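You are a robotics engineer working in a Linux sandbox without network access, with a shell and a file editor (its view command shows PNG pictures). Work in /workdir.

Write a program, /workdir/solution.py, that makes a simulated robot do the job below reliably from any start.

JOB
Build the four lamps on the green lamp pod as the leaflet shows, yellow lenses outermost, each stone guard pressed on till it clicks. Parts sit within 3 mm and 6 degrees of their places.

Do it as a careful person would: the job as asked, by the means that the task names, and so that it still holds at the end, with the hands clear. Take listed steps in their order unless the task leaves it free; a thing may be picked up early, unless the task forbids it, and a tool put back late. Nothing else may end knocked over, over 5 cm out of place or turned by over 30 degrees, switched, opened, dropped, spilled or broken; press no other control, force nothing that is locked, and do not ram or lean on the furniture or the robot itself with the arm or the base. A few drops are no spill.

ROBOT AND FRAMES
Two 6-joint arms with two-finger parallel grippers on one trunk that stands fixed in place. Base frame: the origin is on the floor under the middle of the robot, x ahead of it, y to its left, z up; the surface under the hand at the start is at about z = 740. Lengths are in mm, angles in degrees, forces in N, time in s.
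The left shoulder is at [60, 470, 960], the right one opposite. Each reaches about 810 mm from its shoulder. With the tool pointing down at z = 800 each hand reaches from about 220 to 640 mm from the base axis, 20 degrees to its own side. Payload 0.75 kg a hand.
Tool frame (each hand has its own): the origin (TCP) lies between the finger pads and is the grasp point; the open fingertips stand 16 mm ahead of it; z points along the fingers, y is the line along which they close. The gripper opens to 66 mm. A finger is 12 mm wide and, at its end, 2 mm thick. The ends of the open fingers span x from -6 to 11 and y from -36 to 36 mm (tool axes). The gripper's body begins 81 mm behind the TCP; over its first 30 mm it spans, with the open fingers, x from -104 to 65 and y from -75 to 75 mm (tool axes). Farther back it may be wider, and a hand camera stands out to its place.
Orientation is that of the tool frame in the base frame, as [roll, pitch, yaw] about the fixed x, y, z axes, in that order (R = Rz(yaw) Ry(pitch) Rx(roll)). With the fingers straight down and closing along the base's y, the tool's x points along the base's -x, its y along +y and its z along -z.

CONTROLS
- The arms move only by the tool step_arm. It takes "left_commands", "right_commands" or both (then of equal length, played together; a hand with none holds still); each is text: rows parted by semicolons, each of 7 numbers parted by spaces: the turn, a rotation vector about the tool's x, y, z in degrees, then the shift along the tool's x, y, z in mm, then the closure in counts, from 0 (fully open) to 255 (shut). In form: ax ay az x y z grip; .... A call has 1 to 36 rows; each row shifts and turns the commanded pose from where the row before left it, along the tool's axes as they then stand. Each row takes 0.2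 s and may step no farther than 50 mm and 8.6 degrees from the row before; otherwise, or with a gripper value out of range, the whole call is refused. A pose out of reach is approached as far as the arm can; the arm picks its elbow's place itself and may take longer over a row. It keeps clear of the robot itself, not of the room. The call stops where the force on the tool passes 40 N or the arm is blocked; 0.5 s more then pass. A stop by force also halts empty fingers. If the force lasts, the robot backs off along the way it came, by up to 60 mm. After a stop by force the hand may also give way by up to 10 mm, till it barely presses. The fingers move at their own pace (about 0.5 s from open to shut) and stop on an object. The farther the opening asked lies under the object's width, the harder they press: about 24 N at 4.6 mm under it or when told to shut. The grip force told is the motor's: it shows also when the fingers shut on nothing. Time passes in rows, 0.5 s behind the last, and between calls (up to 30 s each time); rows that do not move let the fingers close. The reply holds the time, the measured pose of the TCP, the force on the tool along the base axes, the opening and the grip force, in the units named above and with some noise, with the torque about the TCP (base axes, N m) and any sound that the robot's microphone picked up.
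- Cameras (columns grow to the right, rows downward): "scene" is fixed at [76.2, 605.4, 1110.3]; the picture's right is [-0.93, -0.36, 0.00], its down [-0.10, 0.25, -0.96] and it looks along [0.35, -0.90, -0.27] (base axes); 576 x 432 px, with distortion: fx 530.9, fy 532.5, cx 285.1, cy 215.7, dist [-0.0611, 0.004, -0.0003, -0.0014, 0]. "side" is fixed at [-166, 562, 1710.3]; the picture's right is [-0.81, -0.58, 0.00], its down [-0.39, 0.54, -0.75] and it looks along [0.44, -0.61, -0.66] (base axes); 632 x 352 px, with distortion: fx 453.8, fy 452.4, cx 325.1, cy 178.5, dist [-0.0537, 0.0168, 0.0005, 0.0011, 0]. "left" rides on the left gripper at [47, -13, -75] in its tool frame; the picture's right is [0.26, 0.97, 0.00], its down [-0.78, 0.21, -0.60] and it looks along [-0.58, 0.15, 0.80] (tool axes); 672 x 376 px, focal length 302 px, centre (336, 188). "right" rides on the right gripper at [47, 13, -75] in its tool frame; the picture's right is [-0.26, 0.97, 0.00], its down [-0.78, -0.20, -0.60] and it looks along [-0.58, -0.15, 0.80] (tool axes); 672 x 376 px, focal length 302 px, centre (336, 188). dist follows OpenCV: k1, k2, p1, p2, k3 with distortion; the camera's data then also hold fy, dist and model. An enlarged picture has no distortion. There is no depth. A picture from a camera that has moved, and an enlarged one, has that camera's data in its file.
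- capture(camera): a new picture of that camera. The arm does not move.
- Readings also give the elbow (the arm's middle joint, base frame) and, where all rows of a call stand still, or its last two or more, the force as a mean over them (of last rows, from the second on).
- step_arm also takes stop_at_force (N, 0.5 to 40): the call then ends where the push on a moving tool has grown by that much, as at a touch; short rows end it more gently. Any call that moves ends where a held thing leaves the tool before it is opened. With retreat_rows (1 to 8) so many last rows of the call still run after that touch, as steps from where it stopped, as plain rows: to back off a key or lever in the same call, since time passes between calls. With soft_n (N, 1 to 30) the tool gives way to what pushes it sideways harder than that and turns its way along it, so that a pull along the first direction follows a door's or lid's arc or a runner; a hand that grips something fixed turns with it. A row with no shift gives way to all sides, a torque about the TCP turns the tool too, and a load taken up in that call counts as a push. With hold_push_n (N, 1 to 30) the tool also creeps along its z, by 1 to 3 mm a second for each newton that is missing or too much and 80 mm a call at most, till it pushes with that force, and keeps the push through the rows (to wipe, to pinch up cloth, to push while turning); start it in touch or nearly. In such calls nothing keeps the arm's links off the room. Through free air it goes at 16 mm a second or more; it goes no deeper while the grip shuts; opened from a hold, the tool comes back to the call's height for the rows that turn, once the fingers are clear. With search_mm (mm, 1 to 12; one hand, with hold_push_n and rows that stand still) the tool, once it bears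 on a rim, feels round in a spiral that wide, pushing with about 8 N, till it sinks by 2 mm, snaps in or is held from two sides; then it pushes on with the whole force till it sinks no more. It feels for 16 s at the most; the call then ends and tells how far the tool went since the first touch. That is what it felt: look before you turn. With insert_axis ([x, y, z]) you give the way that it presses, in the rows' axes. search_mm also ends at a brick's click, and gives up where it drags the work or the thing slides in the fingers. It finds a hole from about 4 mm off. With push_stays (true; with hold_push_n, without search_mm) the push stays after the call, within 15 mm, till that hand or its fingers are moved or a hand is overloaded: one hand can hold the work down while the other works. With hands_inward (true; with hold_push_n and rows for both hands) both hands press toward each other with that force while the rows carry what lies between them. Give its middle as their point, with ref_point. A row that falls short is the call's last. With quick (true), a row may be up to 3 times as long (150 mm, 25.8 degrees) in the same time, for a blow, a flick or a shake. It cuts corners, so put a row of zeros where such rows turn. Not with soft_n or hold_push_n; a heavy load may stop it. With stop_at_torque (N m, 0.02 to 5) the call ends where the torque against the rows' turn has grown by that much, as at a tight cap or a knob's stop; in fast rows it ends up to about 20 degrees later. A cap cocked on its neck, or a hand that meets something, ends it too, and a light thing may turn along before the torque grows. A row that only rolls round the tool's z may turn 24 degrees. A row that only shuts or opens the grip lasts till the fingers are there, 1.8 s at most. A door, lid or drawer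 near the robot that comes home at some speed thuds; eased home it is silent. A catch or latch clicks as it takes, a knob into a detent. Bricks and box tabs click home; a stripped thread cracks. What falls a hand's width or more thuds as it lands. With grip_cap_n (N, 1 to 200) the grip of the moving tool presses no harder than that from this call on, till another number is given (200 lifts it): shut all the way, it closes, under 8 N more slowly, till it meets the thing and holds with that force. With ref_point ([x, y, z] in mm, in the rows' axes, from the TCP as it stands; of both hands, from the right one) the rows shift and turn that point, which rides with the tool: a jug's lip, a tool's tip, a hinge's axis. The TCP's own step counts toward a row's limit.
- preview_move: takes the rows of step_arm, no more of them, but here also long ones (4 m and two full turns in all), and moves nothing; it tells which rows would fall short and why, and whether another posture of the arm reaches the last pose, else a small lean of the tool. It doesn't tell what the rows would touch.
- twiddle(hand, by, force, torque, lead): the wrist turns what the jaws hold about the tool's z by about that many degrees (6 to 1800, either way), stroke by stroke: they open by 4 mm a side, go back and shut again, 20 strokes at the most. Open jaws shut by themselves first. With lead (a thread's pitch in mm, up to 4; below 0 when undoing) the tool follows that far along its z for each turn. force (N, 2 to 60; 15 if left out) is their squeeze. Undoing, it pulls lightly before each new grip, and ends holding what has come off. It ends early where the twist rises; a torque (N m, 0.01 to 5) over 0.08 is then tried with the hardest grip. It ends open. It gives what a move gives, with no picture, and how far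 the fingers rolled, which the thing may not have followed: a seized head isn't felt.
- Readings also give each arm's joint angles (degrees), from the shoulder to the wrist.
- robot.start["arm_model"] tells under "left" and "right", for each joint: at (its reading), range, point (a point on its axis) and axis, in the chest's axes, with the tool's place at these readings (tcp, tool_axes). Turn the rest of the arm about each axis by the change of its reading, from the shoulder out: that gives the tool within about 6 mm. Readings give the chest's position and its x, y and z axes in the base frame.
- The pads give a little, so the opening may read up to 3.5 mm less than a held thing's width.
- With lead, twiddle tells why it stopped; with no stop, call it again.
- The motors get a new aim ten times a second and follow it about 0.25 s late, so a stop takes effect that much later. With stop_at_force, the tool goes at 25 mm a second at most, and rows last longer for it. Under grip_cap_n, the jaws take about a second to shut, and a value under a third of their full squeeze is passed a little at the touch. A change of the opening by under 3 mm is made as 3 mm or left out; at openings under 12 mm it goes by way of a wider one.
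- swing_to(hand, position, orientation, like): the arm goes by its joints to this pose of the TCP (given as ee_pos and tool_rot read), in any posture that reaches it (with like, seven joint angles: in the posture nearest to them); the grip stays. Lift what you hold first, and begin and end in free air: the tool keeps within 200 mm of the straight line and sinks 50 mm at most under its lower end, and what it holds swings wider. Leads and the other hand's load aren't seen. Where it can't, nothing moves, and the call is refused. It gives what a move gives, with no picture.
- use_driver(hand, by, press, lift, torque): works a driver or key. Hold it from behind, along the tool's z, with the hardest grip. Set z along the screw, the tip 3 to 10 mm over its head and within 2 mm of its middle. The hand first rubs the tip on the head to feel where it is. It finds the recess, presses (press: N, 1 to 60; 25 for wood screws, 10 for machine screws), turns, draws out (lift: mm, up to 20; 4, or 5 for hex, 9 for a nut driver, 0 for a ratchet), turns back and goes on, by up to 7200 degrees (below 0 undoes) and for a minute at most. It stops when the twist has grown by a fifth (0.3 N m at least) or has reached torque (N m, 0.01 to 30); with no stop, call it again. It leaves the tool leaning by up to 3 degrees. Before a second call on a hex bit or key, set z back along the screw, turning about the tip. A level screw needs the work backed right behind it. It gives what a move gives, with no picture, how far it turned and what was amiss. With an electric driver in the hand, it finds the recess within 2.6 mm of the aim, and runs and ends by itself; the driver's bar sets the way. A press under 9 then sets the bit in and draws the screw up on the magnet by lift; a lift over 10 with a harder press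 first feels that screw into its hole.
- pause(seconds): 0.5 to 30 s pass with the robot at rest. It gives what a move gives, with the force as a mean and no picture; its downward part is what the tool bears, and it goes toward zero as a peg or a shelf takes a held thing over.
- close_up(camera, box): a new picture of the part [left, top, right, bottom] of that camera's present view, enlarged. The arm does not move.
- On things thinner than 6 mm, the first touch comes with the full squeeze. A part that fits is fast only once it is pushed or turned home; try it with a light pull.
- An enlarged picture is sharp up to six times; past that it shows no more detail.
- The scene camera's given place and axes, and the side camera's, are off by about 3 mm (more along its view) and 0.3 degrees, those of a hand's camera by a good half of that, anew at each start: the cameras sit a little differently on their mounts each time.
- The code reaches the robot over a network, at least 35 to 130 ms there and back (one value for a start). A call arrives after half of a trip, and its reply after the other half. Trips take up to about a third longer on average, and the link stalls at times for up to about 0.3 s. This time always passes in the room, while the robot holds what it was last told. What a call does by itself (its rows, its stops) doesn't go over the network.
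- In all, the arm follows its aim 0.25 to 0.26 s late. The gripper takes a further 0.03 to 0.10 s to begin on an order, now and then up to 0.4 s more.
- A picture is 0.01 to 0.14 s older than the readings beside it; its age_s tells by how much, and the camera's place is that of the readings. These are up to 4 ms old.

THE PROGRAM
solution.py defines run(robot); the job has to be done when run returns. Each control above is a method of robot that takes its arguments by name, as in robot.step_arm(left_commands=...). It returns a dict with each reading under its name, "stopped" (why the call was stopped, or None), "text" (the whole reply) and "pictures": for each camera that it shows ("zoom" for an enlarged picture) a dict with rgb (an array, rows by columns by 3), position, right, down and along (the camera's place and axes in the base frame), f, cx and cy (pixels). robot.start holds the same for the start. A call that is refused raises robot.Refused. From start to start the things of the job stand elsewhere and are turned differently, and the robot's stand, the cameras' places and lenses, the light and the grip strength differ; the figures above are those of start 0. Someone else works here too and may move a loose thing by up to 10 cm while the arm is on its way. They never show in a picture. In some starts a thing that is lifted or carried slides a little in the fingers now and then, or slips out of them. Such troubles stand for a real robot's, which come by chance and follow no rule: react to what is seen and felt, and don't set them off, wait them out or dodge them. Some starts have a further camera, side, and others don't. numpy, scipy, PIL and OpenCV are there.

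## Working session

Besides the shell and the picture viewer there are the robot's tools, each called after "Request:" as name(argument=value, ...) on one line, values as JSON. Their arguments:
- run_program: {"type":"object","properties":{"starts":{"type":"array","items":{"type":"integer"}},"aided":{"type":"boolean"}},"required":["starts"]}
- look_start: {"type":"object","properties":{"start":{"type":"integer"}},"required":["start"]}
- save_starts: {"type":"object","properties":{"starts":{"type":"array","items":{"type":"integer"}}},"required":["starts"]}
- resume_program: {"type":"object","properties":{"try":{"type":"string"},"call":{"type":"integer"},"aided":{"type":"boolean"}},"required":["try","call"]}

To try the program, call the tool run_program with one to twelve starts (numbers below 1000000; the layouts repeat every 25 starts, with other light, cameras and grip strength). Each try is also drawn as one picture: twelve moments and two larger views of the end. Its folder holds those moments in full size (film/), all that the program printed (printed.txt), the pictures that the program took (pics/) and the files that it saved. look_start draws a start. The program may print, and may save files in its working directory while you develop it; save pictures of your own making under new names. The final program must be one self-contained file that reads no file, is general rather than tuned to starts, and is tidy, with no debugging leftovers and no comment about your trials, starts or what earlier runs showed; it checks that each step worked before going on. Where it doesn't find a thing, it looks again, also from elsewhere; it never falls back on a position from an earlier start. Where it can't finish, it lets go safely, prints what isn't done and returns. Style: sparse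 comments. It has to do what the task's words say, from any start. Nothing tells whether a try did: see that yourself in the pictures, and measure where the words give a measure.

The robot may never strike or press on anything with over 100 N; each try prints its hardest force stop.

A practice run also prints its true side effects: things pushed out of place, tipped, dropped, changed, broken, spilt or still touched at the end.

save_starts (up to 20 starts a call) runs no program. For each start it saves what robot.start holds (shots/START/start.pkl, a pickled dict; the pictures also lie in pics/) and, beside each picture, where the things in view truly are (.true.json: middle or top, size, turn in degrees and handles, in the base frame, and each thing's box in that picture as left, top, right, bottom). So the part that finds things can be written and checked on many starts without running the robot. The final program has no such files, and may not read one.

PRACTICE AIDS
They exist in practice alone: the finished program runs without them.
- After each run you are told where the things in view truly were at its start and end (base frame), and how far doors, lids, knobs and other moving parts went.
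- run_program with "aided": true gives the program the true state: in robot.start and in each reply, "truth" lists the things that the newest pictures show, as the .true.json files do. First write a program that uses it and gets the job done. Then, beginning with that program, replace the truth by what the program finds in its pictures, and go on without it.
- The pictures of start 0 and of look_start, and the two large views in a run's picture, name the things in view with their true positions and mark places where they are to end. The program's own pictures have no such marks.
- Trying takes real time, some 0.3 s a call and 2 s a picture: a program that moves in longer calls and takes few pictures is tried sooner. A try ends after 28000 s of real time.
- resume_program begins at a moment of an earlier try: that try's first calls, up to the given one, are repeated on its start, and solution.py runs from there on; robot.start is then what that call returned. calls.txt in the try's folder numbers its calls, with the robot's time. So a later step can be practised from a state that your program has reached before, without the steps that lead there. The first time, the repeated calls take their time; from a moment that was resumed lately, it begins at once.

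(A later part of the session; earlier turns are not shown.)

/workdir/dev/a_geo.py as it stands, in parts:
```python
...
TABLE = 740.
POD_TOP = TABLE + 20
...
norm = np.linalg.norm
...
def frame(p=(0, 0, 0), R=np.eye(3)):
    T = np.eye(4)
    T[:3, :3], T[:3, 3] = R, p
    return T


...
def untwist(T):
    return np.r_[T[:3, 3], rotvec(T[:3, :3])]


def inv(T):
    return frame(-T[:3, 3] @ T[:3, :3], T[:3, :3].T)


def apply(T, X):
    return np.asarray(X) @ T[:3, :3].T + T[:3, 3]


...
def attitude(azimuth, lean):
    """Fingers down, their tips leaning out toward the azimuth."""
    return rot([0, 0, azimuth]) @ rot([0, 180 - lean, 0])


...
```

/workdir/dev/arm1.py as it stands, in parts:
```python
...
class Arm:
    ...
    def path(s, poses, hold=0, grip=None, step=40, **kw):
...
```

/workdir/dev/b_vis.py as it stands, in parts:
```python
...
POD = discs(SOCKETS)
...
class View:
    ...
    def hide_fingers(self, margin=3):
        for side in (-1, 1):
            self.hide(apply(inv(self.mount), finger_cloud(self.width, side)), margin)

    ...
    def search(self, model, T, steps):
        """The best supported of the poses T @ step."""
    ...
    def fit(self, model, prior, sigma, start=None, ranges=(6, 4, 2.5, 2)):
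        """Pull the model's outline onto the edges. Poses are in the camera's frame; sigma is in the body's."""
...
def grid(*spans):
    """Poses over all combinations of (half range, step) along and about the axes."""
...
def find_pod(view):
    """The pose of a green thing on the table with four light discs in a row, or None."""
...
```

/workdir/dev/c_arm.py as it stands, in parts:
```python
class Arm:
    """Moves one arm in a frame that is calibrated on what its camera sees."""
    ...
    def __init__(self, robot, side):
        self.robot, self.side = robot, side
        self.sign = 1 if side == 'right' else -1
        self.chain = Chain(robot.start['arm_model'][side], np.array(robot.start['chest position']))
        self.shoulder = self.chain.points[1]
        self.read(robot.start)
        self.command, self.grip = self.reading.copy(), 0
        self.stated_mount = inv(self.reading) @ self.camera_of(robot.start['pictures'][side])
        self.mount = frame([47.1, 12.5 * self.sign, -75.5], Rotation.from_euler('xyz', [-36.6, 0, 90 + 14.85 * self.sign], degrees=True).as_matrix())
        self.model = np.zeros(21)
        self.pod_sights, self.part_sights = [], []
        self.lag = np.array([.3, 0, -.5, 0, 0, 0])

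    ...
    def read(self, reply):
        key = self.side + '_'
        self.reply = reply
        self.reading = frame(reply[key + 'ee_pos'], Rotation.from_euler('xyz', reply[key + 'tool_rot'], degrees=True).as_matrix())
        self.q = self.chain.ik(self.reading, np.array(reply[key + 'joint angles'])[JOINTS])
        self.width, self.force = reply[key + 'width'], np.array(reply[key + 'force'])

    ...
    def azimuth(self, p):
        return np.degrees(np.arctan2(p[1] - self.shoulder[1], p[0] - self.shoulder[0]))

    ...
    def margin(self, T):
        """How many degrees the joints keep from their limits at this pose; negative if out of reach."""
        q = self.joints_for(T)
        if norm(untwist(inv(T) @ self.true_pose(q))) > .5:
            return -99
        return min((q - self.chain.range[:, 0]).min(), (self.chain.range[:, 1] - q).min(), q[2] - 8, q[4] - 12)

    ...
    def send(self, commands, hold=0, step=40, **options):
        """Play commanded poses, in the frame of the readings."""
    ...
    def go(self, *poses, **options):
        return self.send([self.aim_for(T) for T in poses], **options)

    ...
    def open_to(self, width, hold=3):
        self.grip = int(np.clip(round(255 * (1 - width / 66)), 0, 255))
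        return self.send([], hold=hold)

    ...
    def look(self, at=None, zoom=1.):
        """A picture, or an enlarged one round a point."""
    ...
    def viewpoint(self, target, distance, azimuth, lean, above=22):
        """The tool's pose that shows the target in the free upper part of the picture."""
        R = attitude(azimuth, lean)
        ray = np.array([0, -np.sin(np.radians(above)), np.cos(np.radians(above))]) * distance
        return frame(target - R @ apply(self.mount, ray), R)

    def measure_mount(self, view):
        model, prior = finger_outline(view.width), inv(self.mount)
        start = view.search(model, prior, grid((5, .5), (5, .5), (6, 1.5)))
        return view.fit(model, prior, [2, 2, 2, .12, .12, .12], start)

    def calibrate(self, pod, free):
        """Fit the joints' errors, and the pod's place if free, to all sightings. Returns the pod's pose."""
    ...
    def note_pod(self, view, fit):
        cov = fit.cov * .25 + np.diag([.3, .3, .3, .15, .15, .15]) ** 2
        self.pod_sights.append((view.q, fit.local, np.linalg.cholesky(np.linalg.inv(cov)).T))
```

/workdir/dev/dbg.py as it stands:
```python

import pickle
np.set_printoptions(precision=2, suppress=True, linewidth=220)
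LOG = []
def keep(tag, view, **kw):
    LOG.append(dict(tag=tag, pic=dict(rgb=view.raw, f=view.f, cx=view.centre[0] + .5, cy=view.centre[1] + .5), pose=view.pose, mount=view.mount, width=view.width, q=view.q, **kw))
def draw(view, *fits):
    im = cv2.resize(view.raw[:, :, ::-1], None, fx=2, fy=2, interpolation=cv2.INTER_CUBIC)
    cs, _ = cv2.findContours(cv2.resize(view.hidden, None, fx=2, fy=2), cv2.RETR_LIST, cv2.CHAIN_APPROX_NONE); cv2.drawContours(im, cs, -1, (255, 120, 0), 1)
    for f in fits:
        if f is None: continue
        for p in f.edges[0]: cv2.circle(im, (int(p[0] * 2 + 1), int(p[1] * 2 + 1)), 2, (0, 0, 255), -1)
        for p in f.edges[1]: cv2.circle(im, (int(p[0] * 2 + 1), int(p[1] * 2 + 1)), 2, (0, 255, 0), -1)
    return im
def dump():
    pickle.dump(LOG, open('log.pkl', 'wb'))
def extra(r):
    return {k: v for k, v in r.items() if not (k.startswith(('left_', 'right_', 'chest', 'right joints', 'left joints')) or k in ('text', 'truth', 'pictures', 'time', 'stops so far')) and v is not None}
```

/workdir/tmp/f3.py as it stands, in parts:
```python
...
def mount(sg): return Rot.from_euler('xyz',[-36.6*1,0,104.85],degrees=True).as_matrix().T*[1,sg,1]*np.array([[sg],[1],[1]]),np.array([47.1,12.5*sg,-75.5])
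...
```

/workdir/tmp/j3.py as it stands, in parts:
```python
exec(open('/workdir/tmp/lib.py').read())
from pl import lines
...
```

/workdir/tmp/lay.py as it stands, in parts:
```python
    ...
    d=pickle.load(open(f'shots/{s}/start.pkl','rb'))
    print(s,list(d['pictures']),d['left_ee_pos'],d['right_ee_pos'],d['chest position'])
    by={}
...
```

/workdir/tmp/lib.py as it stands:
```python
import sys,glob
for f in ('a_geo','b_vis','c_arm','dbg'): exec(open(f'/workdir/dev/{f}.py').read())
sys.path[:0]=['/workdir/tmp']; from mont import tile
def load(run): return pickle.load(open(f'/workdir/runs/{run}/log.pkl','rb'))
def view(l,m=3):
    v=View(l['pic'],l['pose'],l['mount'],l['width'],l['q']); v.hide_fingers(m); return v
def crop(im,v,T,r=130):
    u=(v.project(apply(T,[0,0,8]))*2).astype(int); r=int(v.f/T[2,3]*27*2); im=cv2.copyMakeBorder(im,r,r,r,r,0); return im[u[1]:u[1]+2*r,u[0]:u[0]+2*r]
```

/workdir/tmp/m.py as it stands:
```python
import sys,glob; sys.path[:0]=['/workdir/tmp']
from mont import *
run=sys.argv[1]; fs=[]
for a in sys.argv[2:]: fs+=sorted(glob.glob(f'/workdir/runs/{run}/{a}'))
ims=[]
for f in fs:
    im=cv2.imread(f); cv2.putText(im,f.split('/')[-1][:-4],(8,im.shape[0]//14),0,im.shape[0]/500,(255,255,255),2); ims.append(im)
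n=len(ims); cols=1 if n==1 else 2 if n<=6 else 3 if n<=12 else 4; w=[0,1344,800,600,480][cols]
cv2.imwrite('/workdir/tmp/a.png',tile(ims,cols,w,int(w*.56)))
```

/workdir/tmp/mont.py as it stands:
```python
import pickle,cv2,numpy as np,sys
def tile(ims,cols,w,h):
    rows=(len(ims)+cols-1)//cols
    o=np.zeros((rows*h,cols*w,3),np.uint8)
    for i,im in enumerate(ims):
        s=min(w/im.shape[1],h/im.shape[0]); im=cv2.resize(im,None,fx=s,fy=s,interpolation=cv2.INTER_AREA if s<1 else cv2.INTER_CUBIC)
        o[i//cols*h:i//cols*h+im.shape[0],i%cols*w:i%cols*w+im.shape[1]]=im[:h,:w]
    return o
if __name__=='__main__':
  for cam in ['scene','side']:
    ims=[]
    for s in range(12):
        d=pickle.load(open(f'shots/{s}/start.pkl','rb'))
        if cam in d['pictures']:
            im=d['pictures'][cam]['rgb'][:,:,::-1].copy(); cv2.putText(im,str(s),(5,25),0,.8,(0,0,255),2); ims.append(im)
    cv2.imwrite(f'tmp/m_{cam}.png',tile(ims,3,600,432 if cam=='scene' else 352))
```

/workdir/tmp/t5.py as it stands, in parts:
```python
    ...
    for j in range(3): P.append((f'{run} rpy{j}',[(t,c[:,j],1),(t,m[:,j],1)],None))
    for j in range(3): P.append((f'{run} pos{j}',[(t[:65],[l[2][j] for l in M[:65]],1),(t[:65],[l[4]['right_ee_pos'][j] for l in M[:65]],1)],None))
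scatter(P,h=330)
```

Request:
run_program(starts=[4], aided=true)

```text
start 4: the program ran to its end; ended at 374 s after 281 calls; force stops 2, the hardest at 46 N; side effects: none; picture: runs/018_start4/film.png
truly, at the start (base frame, mm): reflector middle [382.0, 39.0, 746.0], turned 91.0 degrees; yellow lamp lens middle [503.0, -363.0, 746.0], turned 85.0 degrees; reflector middle [336.0, -185.0, 746.0], turned 91.0 degrees; white lamp lens middle [254.0, -165.0, 746.0], turned -104.0 degrees; reflector middle [313.0, 82.0, 746.0], turned -53.0 degrees; white lamp lens middle [351.0, -41.0, 746.0], turned -151.0 degrees; reflector middle [357.0, -390.0, 746.0], turned -179.0 degrees; yellow lamp lens middle [436.0, -6.0, 746.0], turned 171.0 degrees; stone guard middle [406.0, -134.0, 750.0], turned -66.0 degrees; stone guard middle [374.0, -303.0, 750.0], turned -12.0 degrees; stone guard middle [436.0, -224.0, 750.0], turned 84.0 degrees; stone guard middle [300.0, -413.0, 750.0], turned -94.0 degrees; red terminal middle [417.0, 145.0, 767.0], turned -90.0 degrees; black terminal middle [463.0, 145.0, 767.0], turned -90.0 degrees; lamp pod middle [515.0, -160.0, 755.0], turned -90.0 degrees; terminal board middle [462.0, 145.0, 746.0], turned -90.0 degrees
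truly, at the end (base frame, mm): reflector middle [552.0, -146.0, 766.0], turned 59.0 degrees; yellow lamp lens middle [545.0, -200.0, 772.0], turned 87.0 degrees; reflector middle [545.0, -199.0, 766.0], turned 66.0 degrees; white lamp lens middle [259.0, -164.0, 746.0], turned -103.0 degrees; reflector middle [559.0, -91.0, 766.0], turned -108.0 degrees; white lamp lens middle [551.0, -146.0, 772.0], turned 179.0 degrees; reflector middle [357.0, -390.0, 746.0], turned -179.0 degrees; yellow lamp lens middle [436.0, -6.0, 746.0], turned 171.0 degrees; stone guard middle [546.0, -199.0, 771.0], turned -93.0 degrees; stone guard middle [374.0, -303.0, 750.0], turned -12.0 degrees; stone guard middle [552.0, -146.0, 772.0], turned 63.0 degrees; stone guard middle [300.0, -413.0, 750.0], turned -94.0 degrees; lamp pod middle [555.0, -119.0, 755.0], turned -97.0 degrees; black terminal middle [463.0, 145.0, 767.0], turned -90.0 degrees; cell link middle [509.0, 145.0, 766.0], turned -90.0 degrees; terminal board middle [462.0, 145.0, 746.0], turned -90.0 degrees
  13.6 ] y [ 1.16  0.31 -0.52 -0.49 -0.54 -0.47 -0.35 -0.19 -0.49 -0.76 -1.21 -2.38] z [ 0.12 -0.95  0.42  3.52 16.96 16.17 15.66 14.86 14.42 14.23 13.88 14.12] f [4.1 6.4 5.7 6.6 8.8 7.6 7.5 6.2]
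  press 4 [12.91 -5.07 13.02] [1.51 1.65 6.8 ] 40.4 {}
  press 8 [13.25 -5.18 12.62] [ 7.74  3.28 11.7 ] 40.4 {}
  press 12 [13.57 -5.83 12.08] [ 3.06  1.86 15.3 ] 40.4 {}
  press 16 [13.36 -6.11 11.97] [ 4.08  0.86 18.  ] 40.4 {}
  press 20 [13.34 -5.99 11.57] [ 6.29  2.3  23.  ] 40.4 {}
  press 24 [13.23 -6.2  11.08] [ 5.16  3.13 26.  ] 40.5 {}
  press 28 [10.9  -7.37  4.97] [ 7.87  2.37 27.2 ] 40.0 {}
  press 32 [10.65 -7.51  4.97] [ 7.6   2.31 34.6 ] 40.0 {}
  seen [10.46 -7.18  9.61] 12.578501818312345
guard FAIL th 7 err (0, 0, 0) dc [ 1.73 13.09] end [15.77 -2.14 -5.47] tilt 7>5 fz 5 set [-6.67 -5.83  4.4 ] 21 cov 0.68 0.00 0.26 
   pod shift [ 3.83 11.18  0.  ]
   x [-13.5   -0.68   1.27  -1.12  -1.    -0.84   0.7    1.81   2.87   3.81   4.43   5.12] y [22.96  8.24 -0.01 -0.24  0.07  0.56  1.03  0.85  1.16  1.18  1.33  1.62] z [-18.33  -1.9    1.46  -1.19  12.01   8.94   8.72   8.8    8.5    8.38   8.36   8.46] f [ 0.  -0.7  3.5  3.5  3.4  4.9  5.1  5.3]
  press 4 [-16.64  82.11  14.04] [ 5.18  3.47 -0.5 ] 0.0 {}
  press 8 [-19.65  78.83   4.2 ] [ 6.19  1.18 -1.4 ] 0.0 {}
  press 12 [-23.03  75.71  -6.13] [ 5.64  1.6  -1.8 ] 0.0 {}
  press 16 [-26.53  71.45 -15.4 ] [ 8.23  1.38 -1.9 ] 0.0 {}
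  press 20 [-27.62  70.19 -19.82] [1.93 2.68 3.7 ] 0.0 {}
  press 24 [-26.93  69.82 -20.03] [-1.86  1.68 13.  ] 0.0 {}
  press 28 [-26.83  69.78 -20.15] [-8.71  1.13 24.3 ] 0.0 {}
  press 32 [-27.05  72.68 -18.93] [ 5.48  2.22 -1.9 ] 0.0 {'stopped': 'stopped in row 5 (right hand): the force on the tool passed its limit at 46 N (the readings are from after the stop); the commanded pose is now the measured one', 'stopped in row 5 (right hand)': 'the force on the tool passed its limit at 46 N (the readings are from after the stop); the commanded pose is now the measured one'}
tion: [0.1, -0.0, 960.2]
chest axes: [[1.0, 0.0001, 0.0001], [-0.0001, 1.0, 0.0], [-0.0001, 0.0, 1.0]]
stops so far: 1, the hardest at 46 N
stopped in row 5 (right hand): the force on the tool passed its limit at 46 N (the readings are from after the stop); the commanded pose is now the measured one
  seen [-27.6   73.08 -14.49] 16.0480062513531
guard FAIL th 7 err (0, 0, 0) dc [2.49 1.09] end [14.91 70.44 40.14] tilt 5>12 fz -0 set [-9. -6. -6.] 20 cov 0.23 0.29 0.00 
   pod shift [1.65 3.32 0.  ]
```

```bash
cd /workdir; cat runs/018_start4/printed.txt
```

```text
   x [ 0.52 -1.55  0.31  0.76  0.35  0.86  1.4   3.25  2.09] y [ 2.97  0.87 -0.16 -0.03  0.09  0.14  0.07  0.14  0.02] z [-1.33  0.21 -0.71  0.56  0.16  7.11  3.21  1.1  -0.49] f [0.6 1.3 1.  1.2]
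reflector OK   th 0 err (0, 0, 0) dc [ 0.53 -0.16] end [ 1.6  -0.02 -9.52] tilt 1>1 fz 1 set [ 1.64  0.23 -0.22] 1 cov 0.84 1.00 0.69 
   pod shift [1.89 1.05 0.  ]
   x [-0.4  -1.23  0.74 -0.05 -0.15  0.34  0.76  2.92  1.85] y [ 0.3   0.55 -0.72  0.23  0.66  0.63  0.34  0.57  0.71] z [ 1.79 -0.06 -0.63  0.19  0.49  7.54  3.94  1.24 -0.86] f [0.5 0.5 1.2 2.6]
reflector OK   th 0 err (0, 0, 0) dc [-0.29  0.08] end [ 1.4   0.72 -9.99] tilt 1>1 fz 3 set [ 2.14  0.91 -0.7 ] 1 cov 0.77 1.00 0.73 
   pod shift [2.93 2.87 0.  ]
   x [ 0.75 -0.02  0.64 -0.23 -0.55 -0.06  1.22  0.49] y [ 0.63 -0.47  0.52  0.56  0.44  0.47  0.62  0.73] z [ 1.68  0.09  0.45  0.37 -0.91  6.13  3.33 -0.47] f [ 1.1  0.8 -0.3]
reflector OK   th 0 err (0, 0, 0) dc [-1.29  0.34] end [ 0.    0.7  -9.52] tilt 1>2 fz -0 set [-0.06  0.59 -0.24] 1 cov 0.74 1.00 0.75 
   pod shift [1.29 2.81 0.  ]
   x [-0.98  0.2  -0.37  1.05  0.44  1.65  1.47  2.13  2.55] y [-0.9  -0.64  0.42  0.92  0.93  0.99  0.94  0.69  0.91] z [-0.1   0.87 -0.95  0.6   5.96  4.67  2.07  1.55  0.14] f [-0.4  1.4  2.2  6.2  4.8]
yellow OK   th 12 err (0, 0, 0) dc [ 2.72 -0.85] end [ 3.45  0.89 -9.52] tilt 12>6 fz 5 set [1.59 1.04 6.97] 0 cov 0.94 0.56 1.00 
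   pod shift [5.04 4.96 0.  ]
   x [-0.14  0.26  0.54 -0.68 -1.26 -0.05  0.65] y [ 1.01 -0.27 -0.02  0.94  0.92  0.97  0.99] z [ 0.03  0.32 -0.02  0.16  5.48  2.57  0.27] f [-0.1  1.3  3.2]
white OK   th 12 err (0, 0, 0) dc [-1.09  0.15] end [ 1.53  1.07 -9.35] tilt 11>4 fz 3 set [-0.21  1.09  6.93] 0 cov 0.81 0.62 0.99 
   pod shift [3.28 5.31 0.  ]
   x [ -23.73  -27.63  -30.15  -33.23  -33.89 -124.16 -212.39] y [ 2.5   0.6  -0.01 -0.03  0.09  0.58  0.67] z [ 4.65 10.5   9.69 17.43 22.88  6.74 -1.49] f [-0.2 -5.1 -6.3]
white FAIL th 12 err (0, 0, 0) dc [-1.23  0.65] end [-211.44    0.75  -11.23] tilt 36>5 fz -6 set [-9.  -6.   0.5] 20 cov 0.09 0.64 0.00 
   pod shift [-1.66 -5.12  0.  ]
   x [-22.49   1.18  -0.81   0.18   0.23   1.22   1.65   2.24   4.92   6.25   7.07] y [-23.33  -0.87  -0.35   0.36   0.23   0.52   0.28   0.29   0.24   0.16  -0.13] z [ 3.34  3.87  2.61 -0.32 13.06 10.16  6.57  2.87  0.98  0.49  0.28] f [1.3 2.  1.2 2.3 8.1 8.5 9. ]
  press 4 [ 6.9  -0.57  0.54] [ 1.34 -0.45 10.1 ] 40.4 {}
  press 8 [ 6.92 -0.76  0.32] [ 0.36 -0.4  11.3 ] 40.4 {}
  press 12 [ 7.11 -0.87  0.03] [ 1.65 -1.16 17.5 ] 40.4 {}
  press 16 [ 5.52 -1.43 -3.38] [ 5.01 -0.05 19.3 ] 40.2 {'heard': 'snap'}
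_force: 31.0
right_joint angles: [27.7, 37.3, 0.0, 92.4, -3.9, 31.7, 3.0]
right_elbow: [263.0, -363.2, 1161.9]
right joints allow a turn about the tool's z of: [170.0, -180.0]
chest position: [-0.7, 0.1, 960.2]
chest axes: [[1.0, 0.0, 0.0004], [0.0, 1.0, -0.0001], [-0.0004, 0.0001, 1.0]]
heard: snap
  seen [ 4.92 -1.21 -0.34] 0.14573059076098216
guard OK   th 7 err (0, 0, 0) dc [11.74  6.36] end [  7.54   0.08 -17.87] tilt 7>0 fz 9 set [ 6.08 -0.99 -0.05] 0 cov 0.83 1.00 0.72 
   pod shift [11.87  7.66  0.  ]
   x [-16.37   0.17  -0.05   1.73   1.75   2.98   4.26   5.83   6.92   9.87  10.79  13.6 ] y [ 1.16  0.31 -0.52 -0.49 -0.54 -0.47 -0.35 -0.19 -0.49 -0.76 -1.21 -2.38] z [ 0.12 -0.95  0.42  3.52 16.96 16.17 15.66 14.86 14.42 14.23 13.88 14.12] f [4.1 6.4 5.7 6.6 8.8 7.6 7.5 6.2]
  press 4 [12.91 -5.07 13.02] [1.51 1.65 6.8 ] 40.4 {}
  press 8 [13.25 -5.18 12.62] [ 7.74  3.28 11.7 ] 40.4 {}
  press 12 [13.57 -5.83 12.08] [ 3.06  1.86 15.3 ] 40.4 {}
  press 16 [13.36 -6.11 11.97] [ 4.08  0.86 18.  ] 40.4 {}
  press 20 [13.34 -5.99 11.57] [ 6.29  2.3  23.  ] 40.4 {}
  press 24 [13.23 -6.2  11.08] [ 5.16  3.13 26.  ] 40.5 {}
  press 28 [10.9  -7.37  4.97] [ 7.87  2.37 27.2 ] 40.0 {}
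  press 32 [10.65 -7.51  4.97] [ 7.6   2.31 34.6 ] 40.0 {}
  seen [10.46 -7.18  9.61] 12.578501818312345
guard FAIL th 7 err (0, 0, 0) dc [ 1.73 13.09] end [15.77 -2.14 -5.47] tilt 7>5 fz 5 set [-6.67 -5.83  4.4 ] 21 cov 0.68 0.00 0.26 
   pod shift [ 3.83 11.18  0.  ]
   x [-13.5   -0.68   1.27  -1.12  -1.    -0.84   0.7    1.81   2.87   3.81   4.43   5.12] y [22.96  8.24 -0.01 -0.24  0.07  0.56  1.03  0.85  1.16  1.18  1.33  1.62] z [-18.33  -1.9    1.46  -1.19  12.01   8.94   8.72   8.8    8.5    8.38   8.36   8.46] f [ 0.  -0.7  3.5  3.5  3.4  4.9  5.1  5.3]
  press 4 [-16.64  82.11  14.04] [ 5.18  3.47 -0.5 ] 0.0 {}
  press 8 [-19.65  78.83   4.2 ] [ 6.19  1.18 -1.4 ] 0.0 {}
  press 12 [-23.03  75.71  -6.13] [ 5.64  1.6  -1.8 ] 0.0 {}
  press 16 [-26.53  71.45 -15.4 ] [ 8.23  1.38 -1.9 ] 0.0 {}
  press 20 [-27.62  70.19 -19.82] [1.93 2.68 3.7 ] 0.0 {}
  press 24 [-26.93  69.82 -20.03] [-1.86  1.68 13.  ] 0.0 {}
  press 28 [-26.83  69.78 -20.15] [-8.71  1.13 24.3 ] 0.0 {}
  press 32 [-27.05  72.68 -18.93] [ 5.48  2.22 -1.9 ] 0.0 {'stopped': 'stopped in row 5 (right hand): the force on the tool passed its limit at 46 N (the readings are from after the stop); the commanded pose is now the measured one', 'stopped in row 5 (right hand)': 'the force on the tool passed its limit at 46 N (the readings are from after the stop); the commanded pose is now the measured one'}
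tion: [0.1, -0.0, 960.2]
chest axes: [[1.0, 0.0001, 0.0001], [-0.0001, 1.0, 0.0], [-0.0001, 0.0, 1.0]]
stops so far: 1, the hardest at 46 N
stopped in row 5 (right hand): the force on the tool passed its limit at 46 N (the readings are from after the stop); the commanded pose is now the measured one
  seen [-27.6   73.08 -14.49] 16.0480062513531
guard FAIL th 7 err (0, 0, 0) dc [2.49 1.09] end [14.91 70.44 40.14] tilt 5>12 fz -0 set [-9. -6. -6.] 20 cov 0.23 0.29 0.00 
   pod shift [1.65 3.32 0.  ]
```

```bash
cd /workdir; python tmp/m.py 018_start4 'd02[5-9]*' 'd03[0-4]*' 'd04[0-3]*' 'd04[7-8]*'
```

```text
(no output)
```

View /workdir/tmp/a.png

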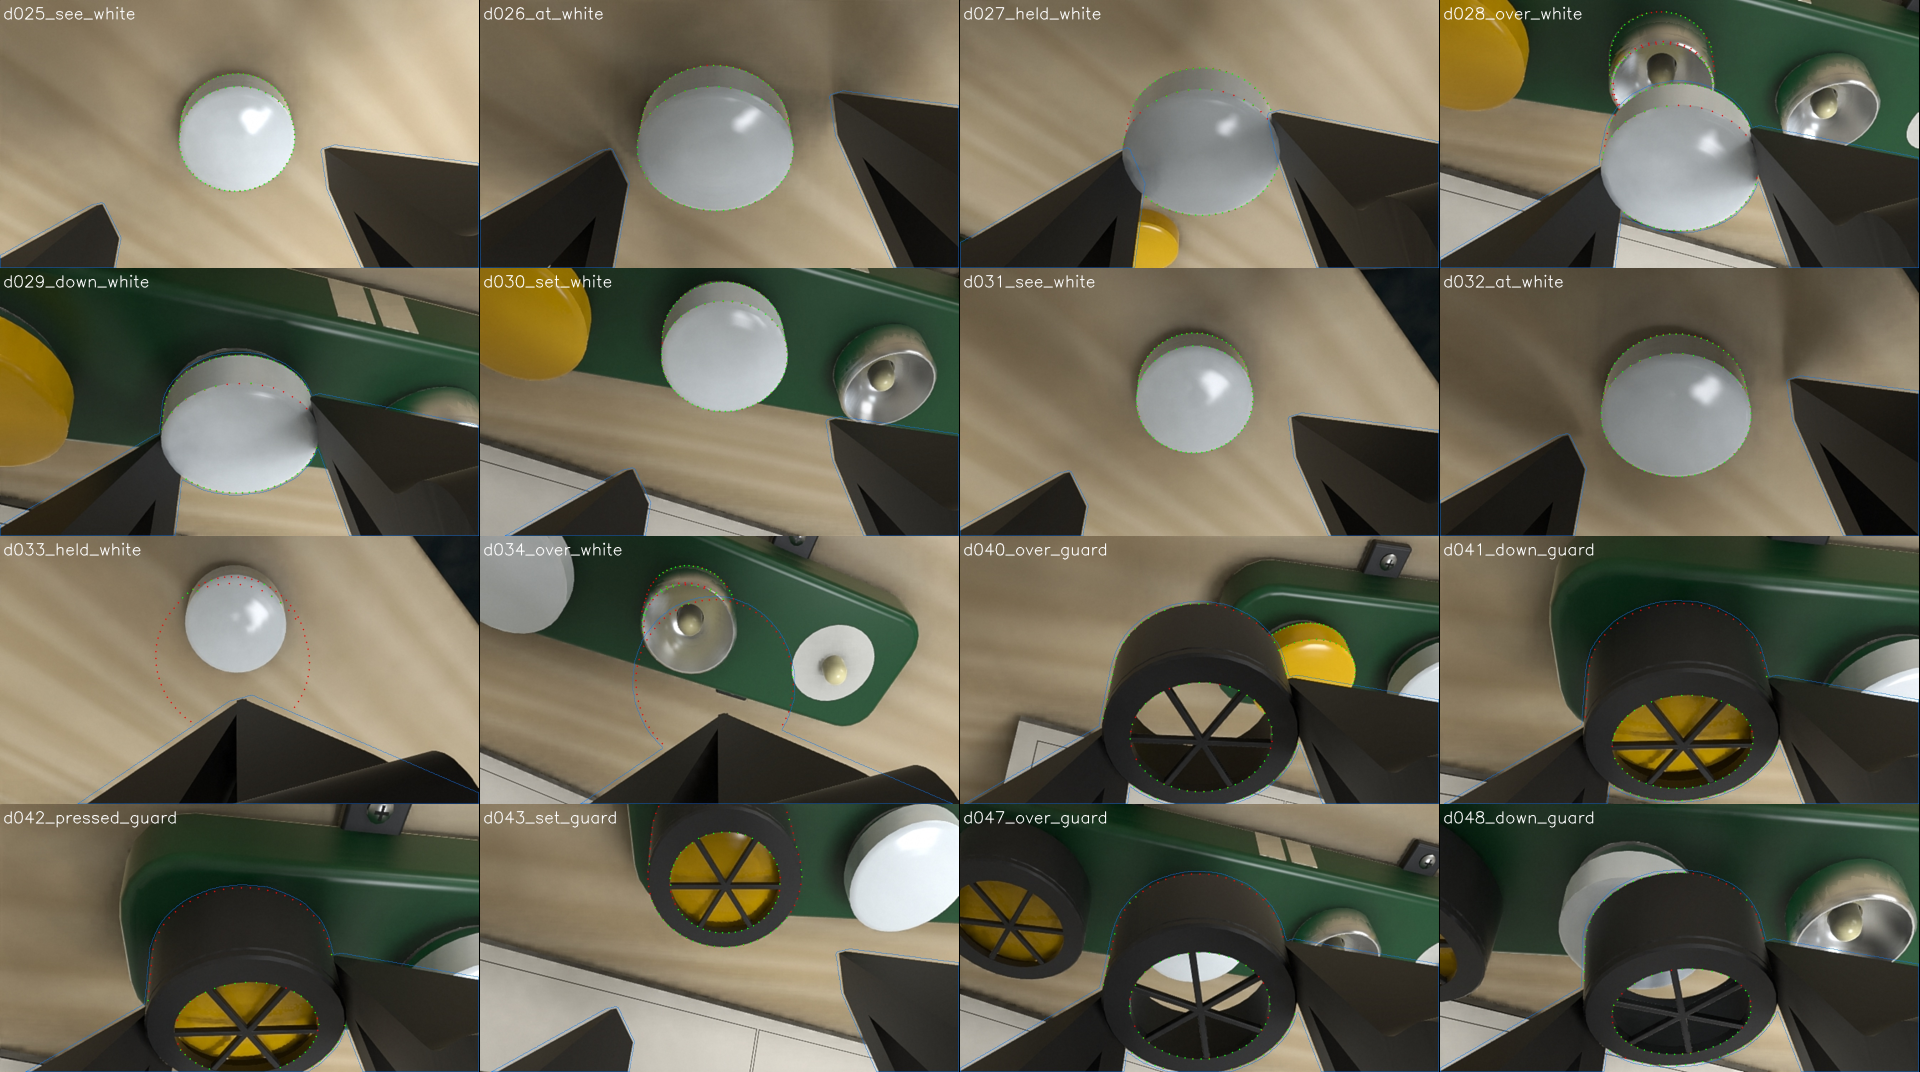

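```bash
cd /workdir; cat > tmp/s2.py <<'E'
exec(open('/workdir/tmp/lib.py').read())
ims=[]
for s in range(25):
    st=pickle.load(open(f'/workdir/shots/{s}/start.pkl','rb'))
    im=st['pictures']['left']['rgb'][:,:,::-1].copy(); cv2.putText(im,str(s),(8,40),0,1.2,(0,0,255),3); ims.append(im)
    if s<3: print(st['left_ee_pos'],st['right_ee_pos'],list(st['pictures']))
print(st['arm_model']['right']['range'],st['arm_model']['left']['range'])
cv2.imwrite('/workdir/tmp/a.png',tile(ims,5,384,215))
E
python tmp/s2.py
```

```text
[351.6, -6.1, 949.2] [375.4, -331.7, 1074.6] ['scene', 'right', 'left', 'side']
[352.3, 20.4, 994.0] [369.2, -337.6, 1070.9] ['scene', 'right', 'left', 'side']
[351.0, 36.5, 1014.7] [303.1, -182.3, 1080.7] ['scene', 'right', 'left', 'side']
[[-175.0, 175.0], [-104.0, 70.0], [0.0, 0.0], [2.0, 178.0], [-175.0, 175.0], [-105.0, 126.0], [-175.0, 175.0]] [[-175.0, 175.0], [-104.0, 70.0], [0.0, 0.0], [2.0, 178.0], [-175.0, 175.0], [-105.0, 126.0], [-175.0, 175.0]]
```

View /workdir/tmp/a.png

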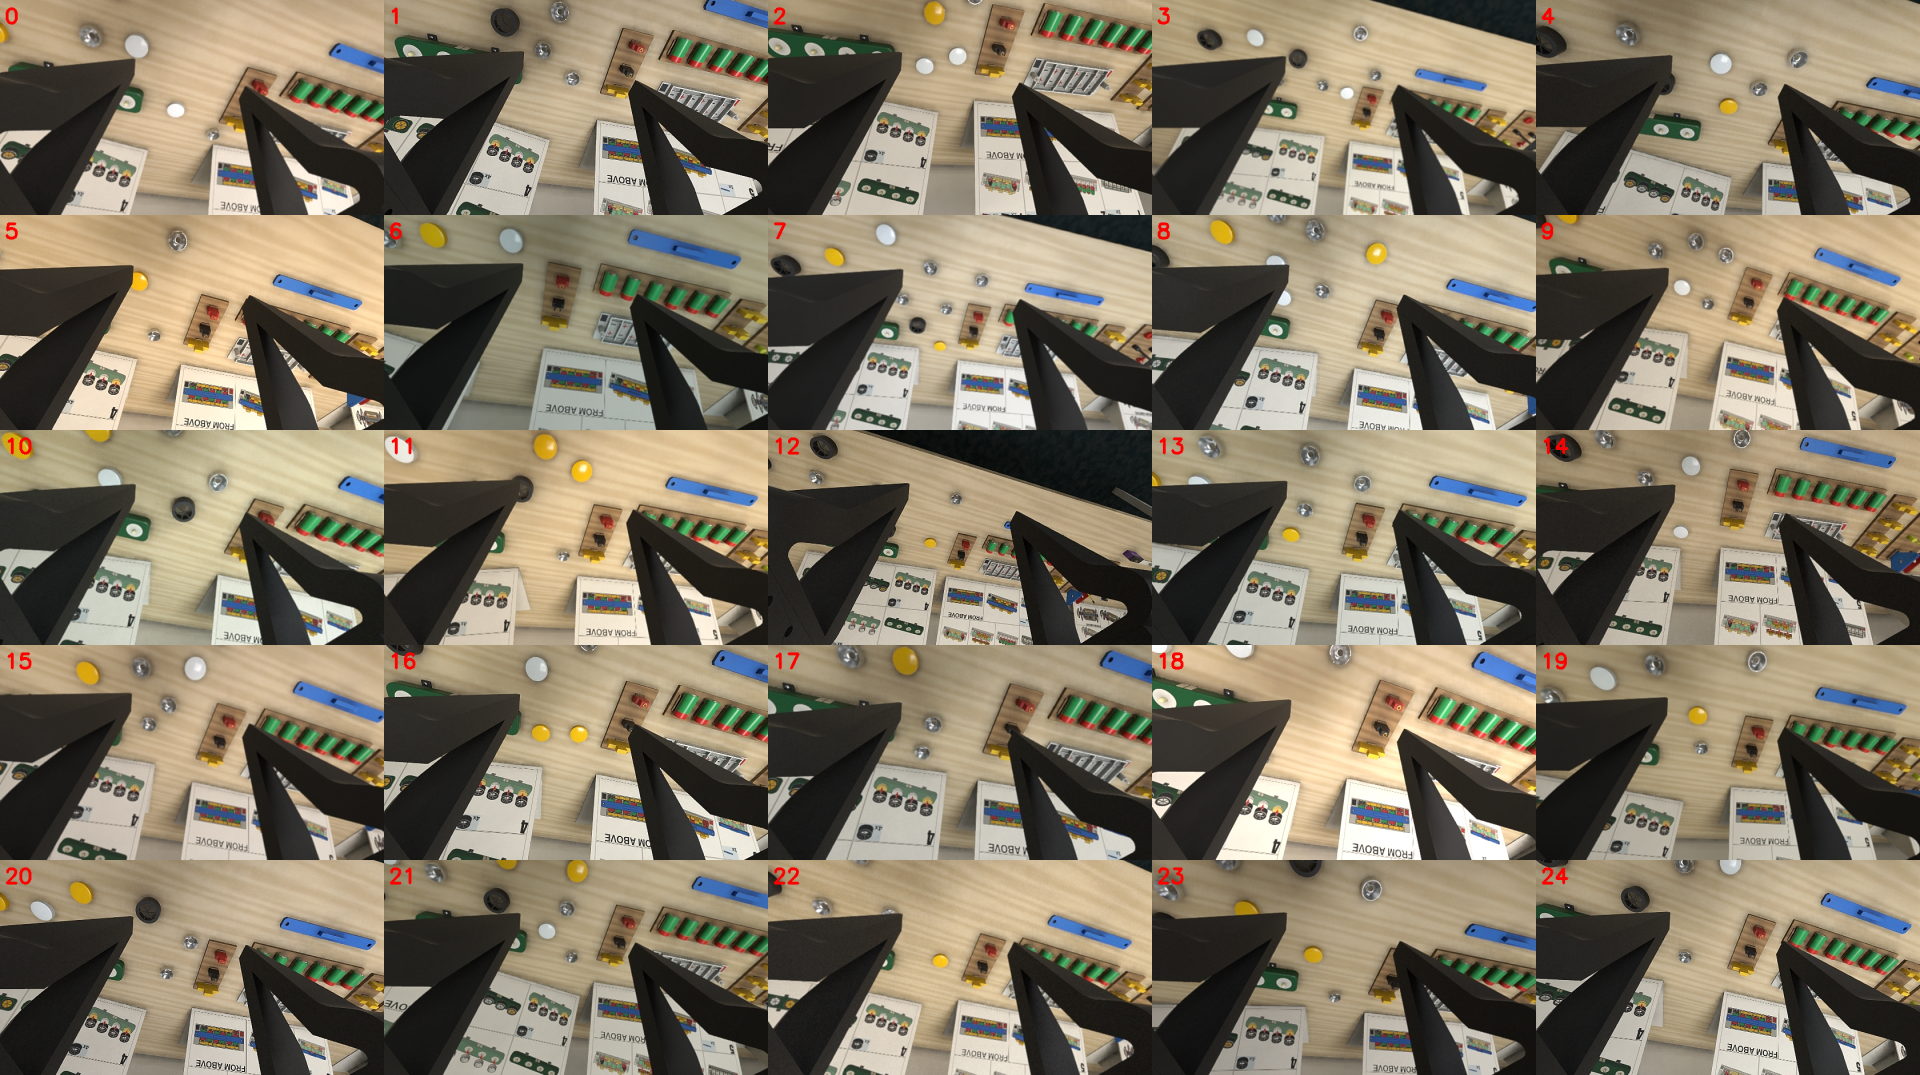

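```bash
cd /workdir; cat tmp/lay2.py | head -30; cat > tmp/s3.py <<'E'
import json,glob,numpy as np
for s in range(25):
    T={}
    for f in glob.glob(f'/workdir/shots/{s}/pics/*.true.json'):
        d=json.load(open(f)); d=d if isinstance(d,list) else d.get('things',d)
        for t in d: T[(t['name'],tuple(t.get('centre',t.get('middle',[0]))))]=t
    px=[t['centre'][0]+98 for t in T.values() if t['name']=='red terminal'][0]
    L=[t for t in T.values() if 'leaflet' in t['name']]
    P=[t for t in T.values() if t['name'] in('reflector','white lamp lens','yellow lamp lens','stone guard')]
    print(s,px,len(P),[(t['centre'],t.get('size'),t.get('turn',t.get('yaw'))) for t in L if t['centre'][1]<50], 'far',sorted([(int(t['centre'][0]),int(t['centre'][1])) for t in P])[-2:])
print(L[0])
E
python tmp/s3.py
```

```text
import json,glob,pickle,numpy as np,cv2
W=380;H=260
out=np.full((H*5,W*5,3),255,np.uint8)
for s in range(25):
    T={}
    for f in glob.glob(f'shots/{s}/pics/*.true.json'):
        for t in json.load(open(f))['things']:
            T[(t['name'],tuple(t['centre']))]=t
    ox,oy=s%5*W,s//5*H
    def P(x,y): return (int(ox+(250-y)*.45),int(oy+(740-x)*.45))
    cv2.rectangle(out,(ox,oy),(ox+W,oy+H),(0,0,0)); cv2.putText(out,str(s),(ox+4,oy+18),0,.6,(0,0,255),2)
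    px=None;pts=[]
    for (n,c),t in T.items():
        if n=='red terminal': px=c[0]+98
    for (n,c),t in T.items():
        if n=='lamp pod': print(s,'pod',c,t['yaw'],px); px=c[0]
        col={'reflector':(128,128,128),'stone guard':(0,0,0),'white lamp lens':(255,200,200),'yellow lamp lens':(0,200,255)}.get(n)
        if col: cv2.circle(out,P(c[0],c[1]),int(t['size'][0]*.225),col,-1); pts.append((c[0],c[1],t['size'][0]/2))
    if px:
        cv2.rectangle(out,P(px-25,-268),P(px+25,-52),(0,128,0),-1)
        cv2.rectangle(out,P(px-121,115),P(px+15,175),(0,70,140),1)
    p=np.array(pts); D=np.linalg.norm(p[:,None,:2]-p[None,:,:2],axis=2)-p[:,None,2]-p[None,:,2]+np.eye(len(p))*999
    print(s,len(p),px,'mingap',D.min().round(),'x',p[:,0].min(),p[:,0].max(),'y',p[:,1].min(),p[:,1].max(),'reachR',np.hypot(p[:,0]-60,p[:,1]+470).max().round(),np.hypot(p[:,0]-60,p[:,1]+470).min().round())
    for r in (500,600,700): cv2.ellipse(out[oy:oy+H,ox:ox+W],(P(60,-470)[0]-ox,P(60,-470)[1]-oy),(int(r*.45),)*2,0,0,360,(0,0,255),1)
    for r in (600,700): cv2.ellipse(out[oy:oy+H,ox:ox+W],(P(60,470)[0]-ox,P(60,470)[1]-oy),(int(r*.45),)*2,0,0,360,(255,0,0),1)
cv2.imwrite('tmp/lay.png',out)
0 515.0 12 [] far [(544, -373), (566, 116)]
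1 465.0 12 [] far [(457, 48), (487, -457)]
2 465.0 12 [] far [(444, 70), (475, 6)]
3 565.0 12 [] far [(587, -459), (602, -371)]
4 515.0 12 [] far [(436, -6), (503, -363)]
5 565.0 12 [] far [(569, 45), (597, -314)]
6 565.0 12 [] far [(554, -343), (564, -13)]
7 565.0 12 [] far [(565, -352), (601, 65)]
8 565.0 12 [] far [(486, -188), (487, -73)]
9 515.0 12 [] far [(501, 59), (513, -336)]
10 515.0 12 [] far [(468, -486), (509, -376)]
11 565.0 12 [] far [(485, -262), (582, 80)]
12 665.0 12 [] far [(604, 41), (650, -336)]
13 565.0 12 [] far [(545, -4), (555, -471)]
14 515.0 12 [] far [(439, -48), (565, 23)]
15 515.0 12 [] far [(472, 0), (534, -332)]
16 465.0 12 [] far [(478, -10), (500, -331)]
17 465.0 12 [] far [(451, -389), (503, 0)]
18 465.0 12 [] far [(506, -453), (543, -97)]
19 565.0 12 [] far [(532, 37), (599, -369)]
20 565.0 12 [] far [(547, 45), (551, -323)]
21 515.0 12 [] far [(532, 55), (563, -404)]
22 565.0 12 [] far [(536, 50), (581, -319)]
23 515.0 12 [] far [(524, -326), (550, 37)]
24 515.0 12 [] far [(525, 15), (540, -308)]Traceback (most recent call last):
  File "/workdir/tmp/s3.py", line 11, in <module>
    print(L[0])
          ~^^^
IndexError: list index out of range
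```

```bash
cd /workdir; cat > tmp/s3.py <<'E'
import json,glob,numpy as np,cv2,sys
sys.path[:0]=['/workdir/tmp']; from mont import tile
A=[]
for s in range(25):
    T={}
    for f in glob.glob(f'/workdir/shots/{s}/pics/*.true.json'):
        for t in json.load(open(f))['things']: T[(t['name'],tuple(t['centre']))]=t
    A+=[(s,int(t['centre'][0]),int(t['centre'][1]),t['name'][:3]) for t in T.values() if t['name'] in('reflector','white lamp lens','yellow lamp lens','stone guard')]
print(sorted([a for a in A if a[1]<290],key=lambda a:a[1]))
import pickle
ims=[]
for s in (1,2,16,12):
    st=pickle.load(open(f'/workdir/shots/{s}/start.pkl','rb'))
    for c in ('side',):
        if c in st['pictures']: ims.append(st['pictures'][c]['rgb'][:,:,::-1])
cv2.imwrite('/workdir/tmp/a.png',tile(ims,2,948,528))
E
python tmp/s3.py
```

```text
[(16, 196, -74, 'ref'), (1, 214, -244, 'whi'), (2, 214, 69, 'ref'), (18, 219, 47, 'ref'), (2, 222, -32, 'yel'), (17, 225, 56, 'ref'), (16, 226, 43, 'ref'), (16, 229, -167, 'whi'), (1, 240, 20, 'yel'), (4, 254, -165, 'whi'), (10, 254, -85, 'ref'), (17, 255, -141, 'whi'), (1, 256, -72, 'yel'), (1, 260, 93, 'ref'), (18, 270, -450, 'sto'), (9, 272, -169, 'whi'), (17, 276, -48, 'whi'), (18, 276, -116, 'yel'), (10, 277, 52, 'ref'), (1, 279, -269, 'sto'), (0, 281, -38, 'yel'), (14, 283, 76, 'sto'), (23, 283, -59, 'sto'), (23, 284, -312, 'whi'), (9, 285, -36, 'yel'), (14, 286, -3, 'ref'), (15, 286, -150, 'yel'), (24, 288, -43, 'ref'), (15, 289, 83, 'ref'), (21, 289, -140, 'ref')]
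```

View /workdir/tmp/a.png

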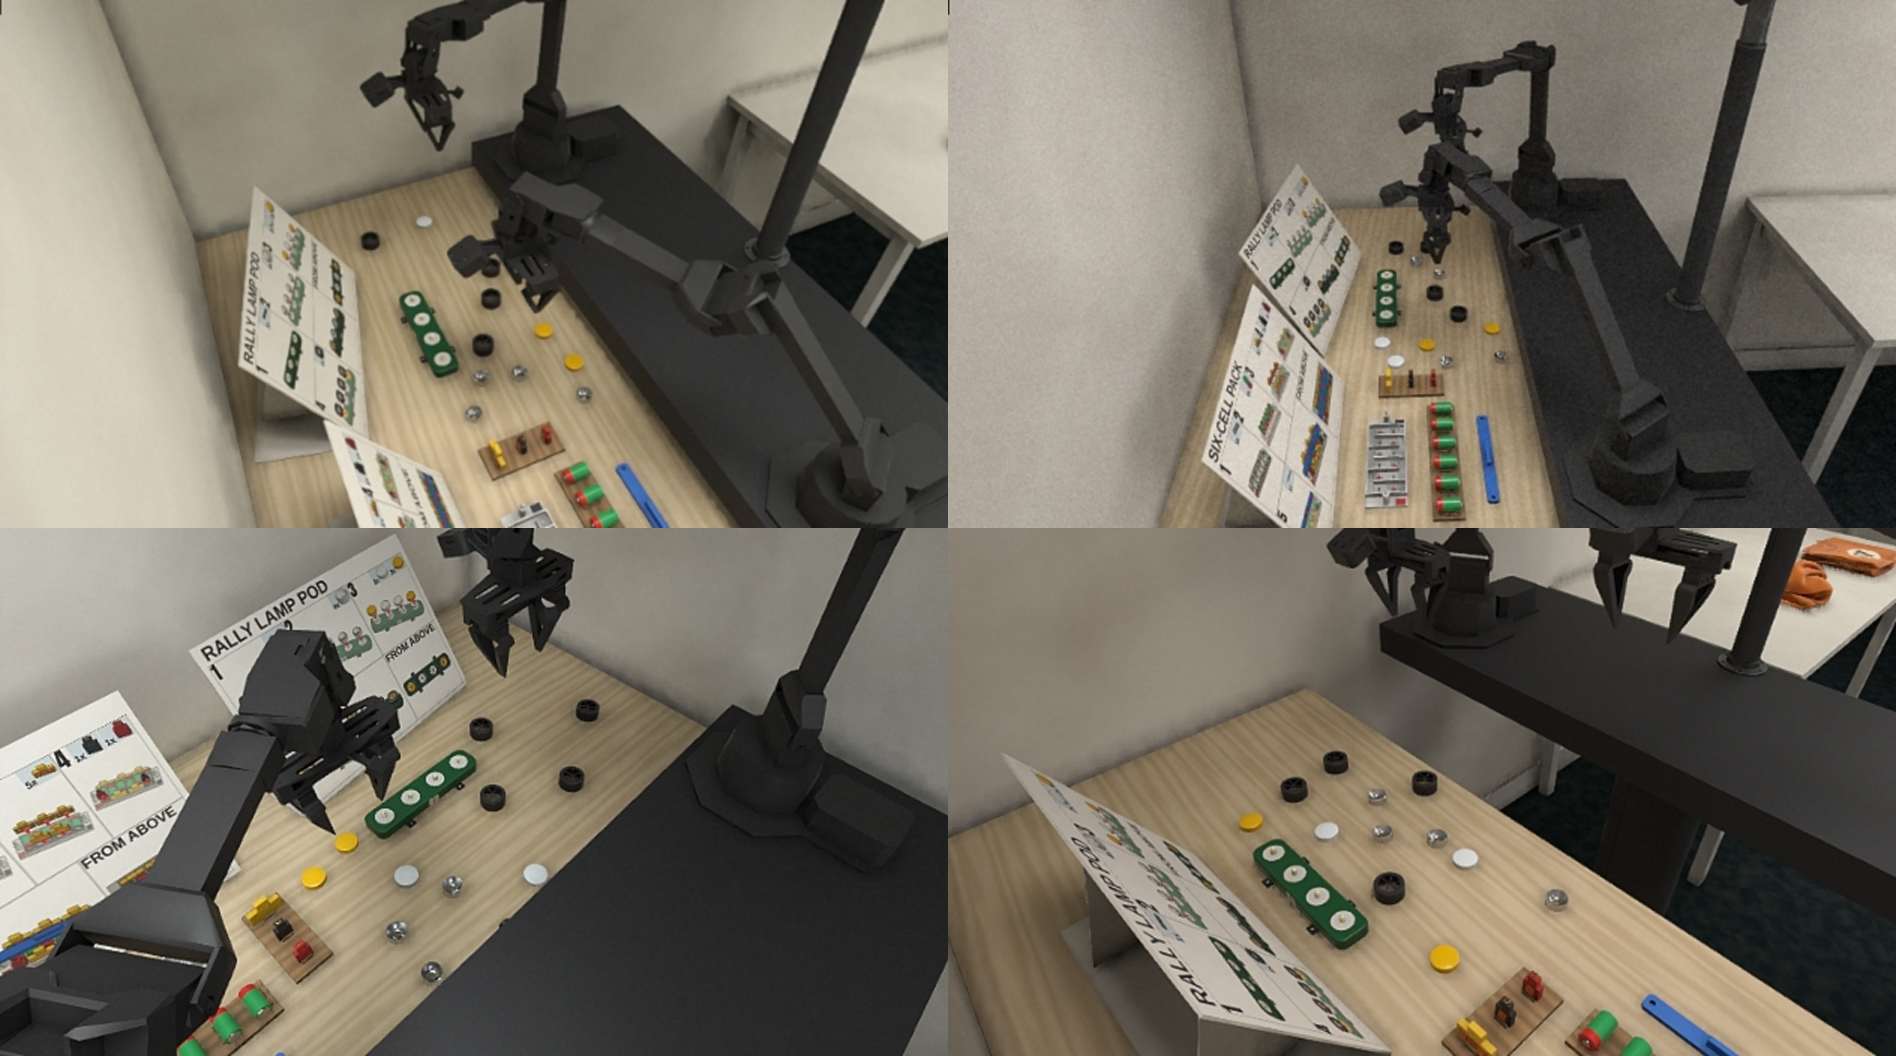

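```bash
cd /workdir; cat > dev/e9.py <<'E'
def reachable_view(A, target, distance, az, lean, above):
    for k in range(12):
        T = A.viewpoint(target, distance + 20 * k, az, lean + 4 * k, above)
        if A.margin(T) > 4: return T

def cal(A, pod):
    first = pod is None
    for x in (520, 600, 440, 680):
        T = reachable_view(A, [x, -160, POD_TOP] if first else pod[:3, 3], 340, 0 if first else -10, 8, 20)
        A.grip = 0; A.go(T, hold=3)
        v = A.look(); m = A.measure_mount(v)
        if m.cover > .6: A.mount = inv(m.local)
        A.open_to(0); v = A.look()
        v.hide_fingers(); f = find_pod(v); keep(A.side + 'pod0', v)
        if f: break
    A.note_pod(v, f); pod = A.calibrate(frame([*f.p[:2], POD_TOP]) if first else pod, first)
    for d, turn, lean in ((260, -45, 15), (230, -10, 10), (240, 20, 20), (170, 5, 32), (170, -25, 20), (300, -5, -5)):
        T = reachable_view(A, pod[:3, 3], d, A.azimuth(pod[:3, 3]) + A.sign * turn, lean, 16)
        if T is None: print('skip'); continue
        A.go(T, hold=2); d = norm(apply(A.pose, A.mount[:3, 3]) - pod[:3, 3]); v = A.look(pod[:3, 3], d / 150); v.hide_fingers(); keep(A.side + 'pod', v, pod=pod)
        prior = inv(v.pose) @ pod
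        f = v.fit(POD, prior, [10, 10, 10, 3, 3, 3], v.search(POD, prior, grid((20, 1), (20, 1))))
        LOG[-1]['res'] = (d, untwist(inv(pod) @ f.world), f.cover, f.seen)
        if f.cover > .6: A.note_pod(v, f); pod = A.calibrate(pod, first)
    return pod

def run(robot):
    R, L = Arm(robot, 'right'), Arm(robot, 'left')
    try:
        L.send([frame([250, 420, 900], attitude(0, 0))])
        pod = cal(R, None)
        for x, y in ((270, 60), (270, -190), (270, -450), (pod[0, 3] - 10, -450), (pod[0, 3] - 10, -190), (pod[0, 3] - 10, 60)):
            t = np.array([x, y, TABLE])
            for lean in range(-20, 45, 5):
                T = R.viewpoint(t, 380, R.azimuth(t), lean, 10)
                if R.margin(T) > 4: break
            R.go(T, hold=2); v = R.look(); keep('survey', v, pod=pod, lean=lean, truth=robot.capture(camera='right').get('truth'))
        R.go(frame([300, -470, 950], attitude(0, 0)))
        cal(L, pod)
        LOG.append(dict(tag='models', R=R.model, L=L.model, truth=robot.start.get('truth')))
    finally:
        dump()
E
cat dev/a_geo.py dev/b_vis.py dev/c_arm.py dev/dbg.py dev/e9.py > solution.py
```

```text
(no output)
```

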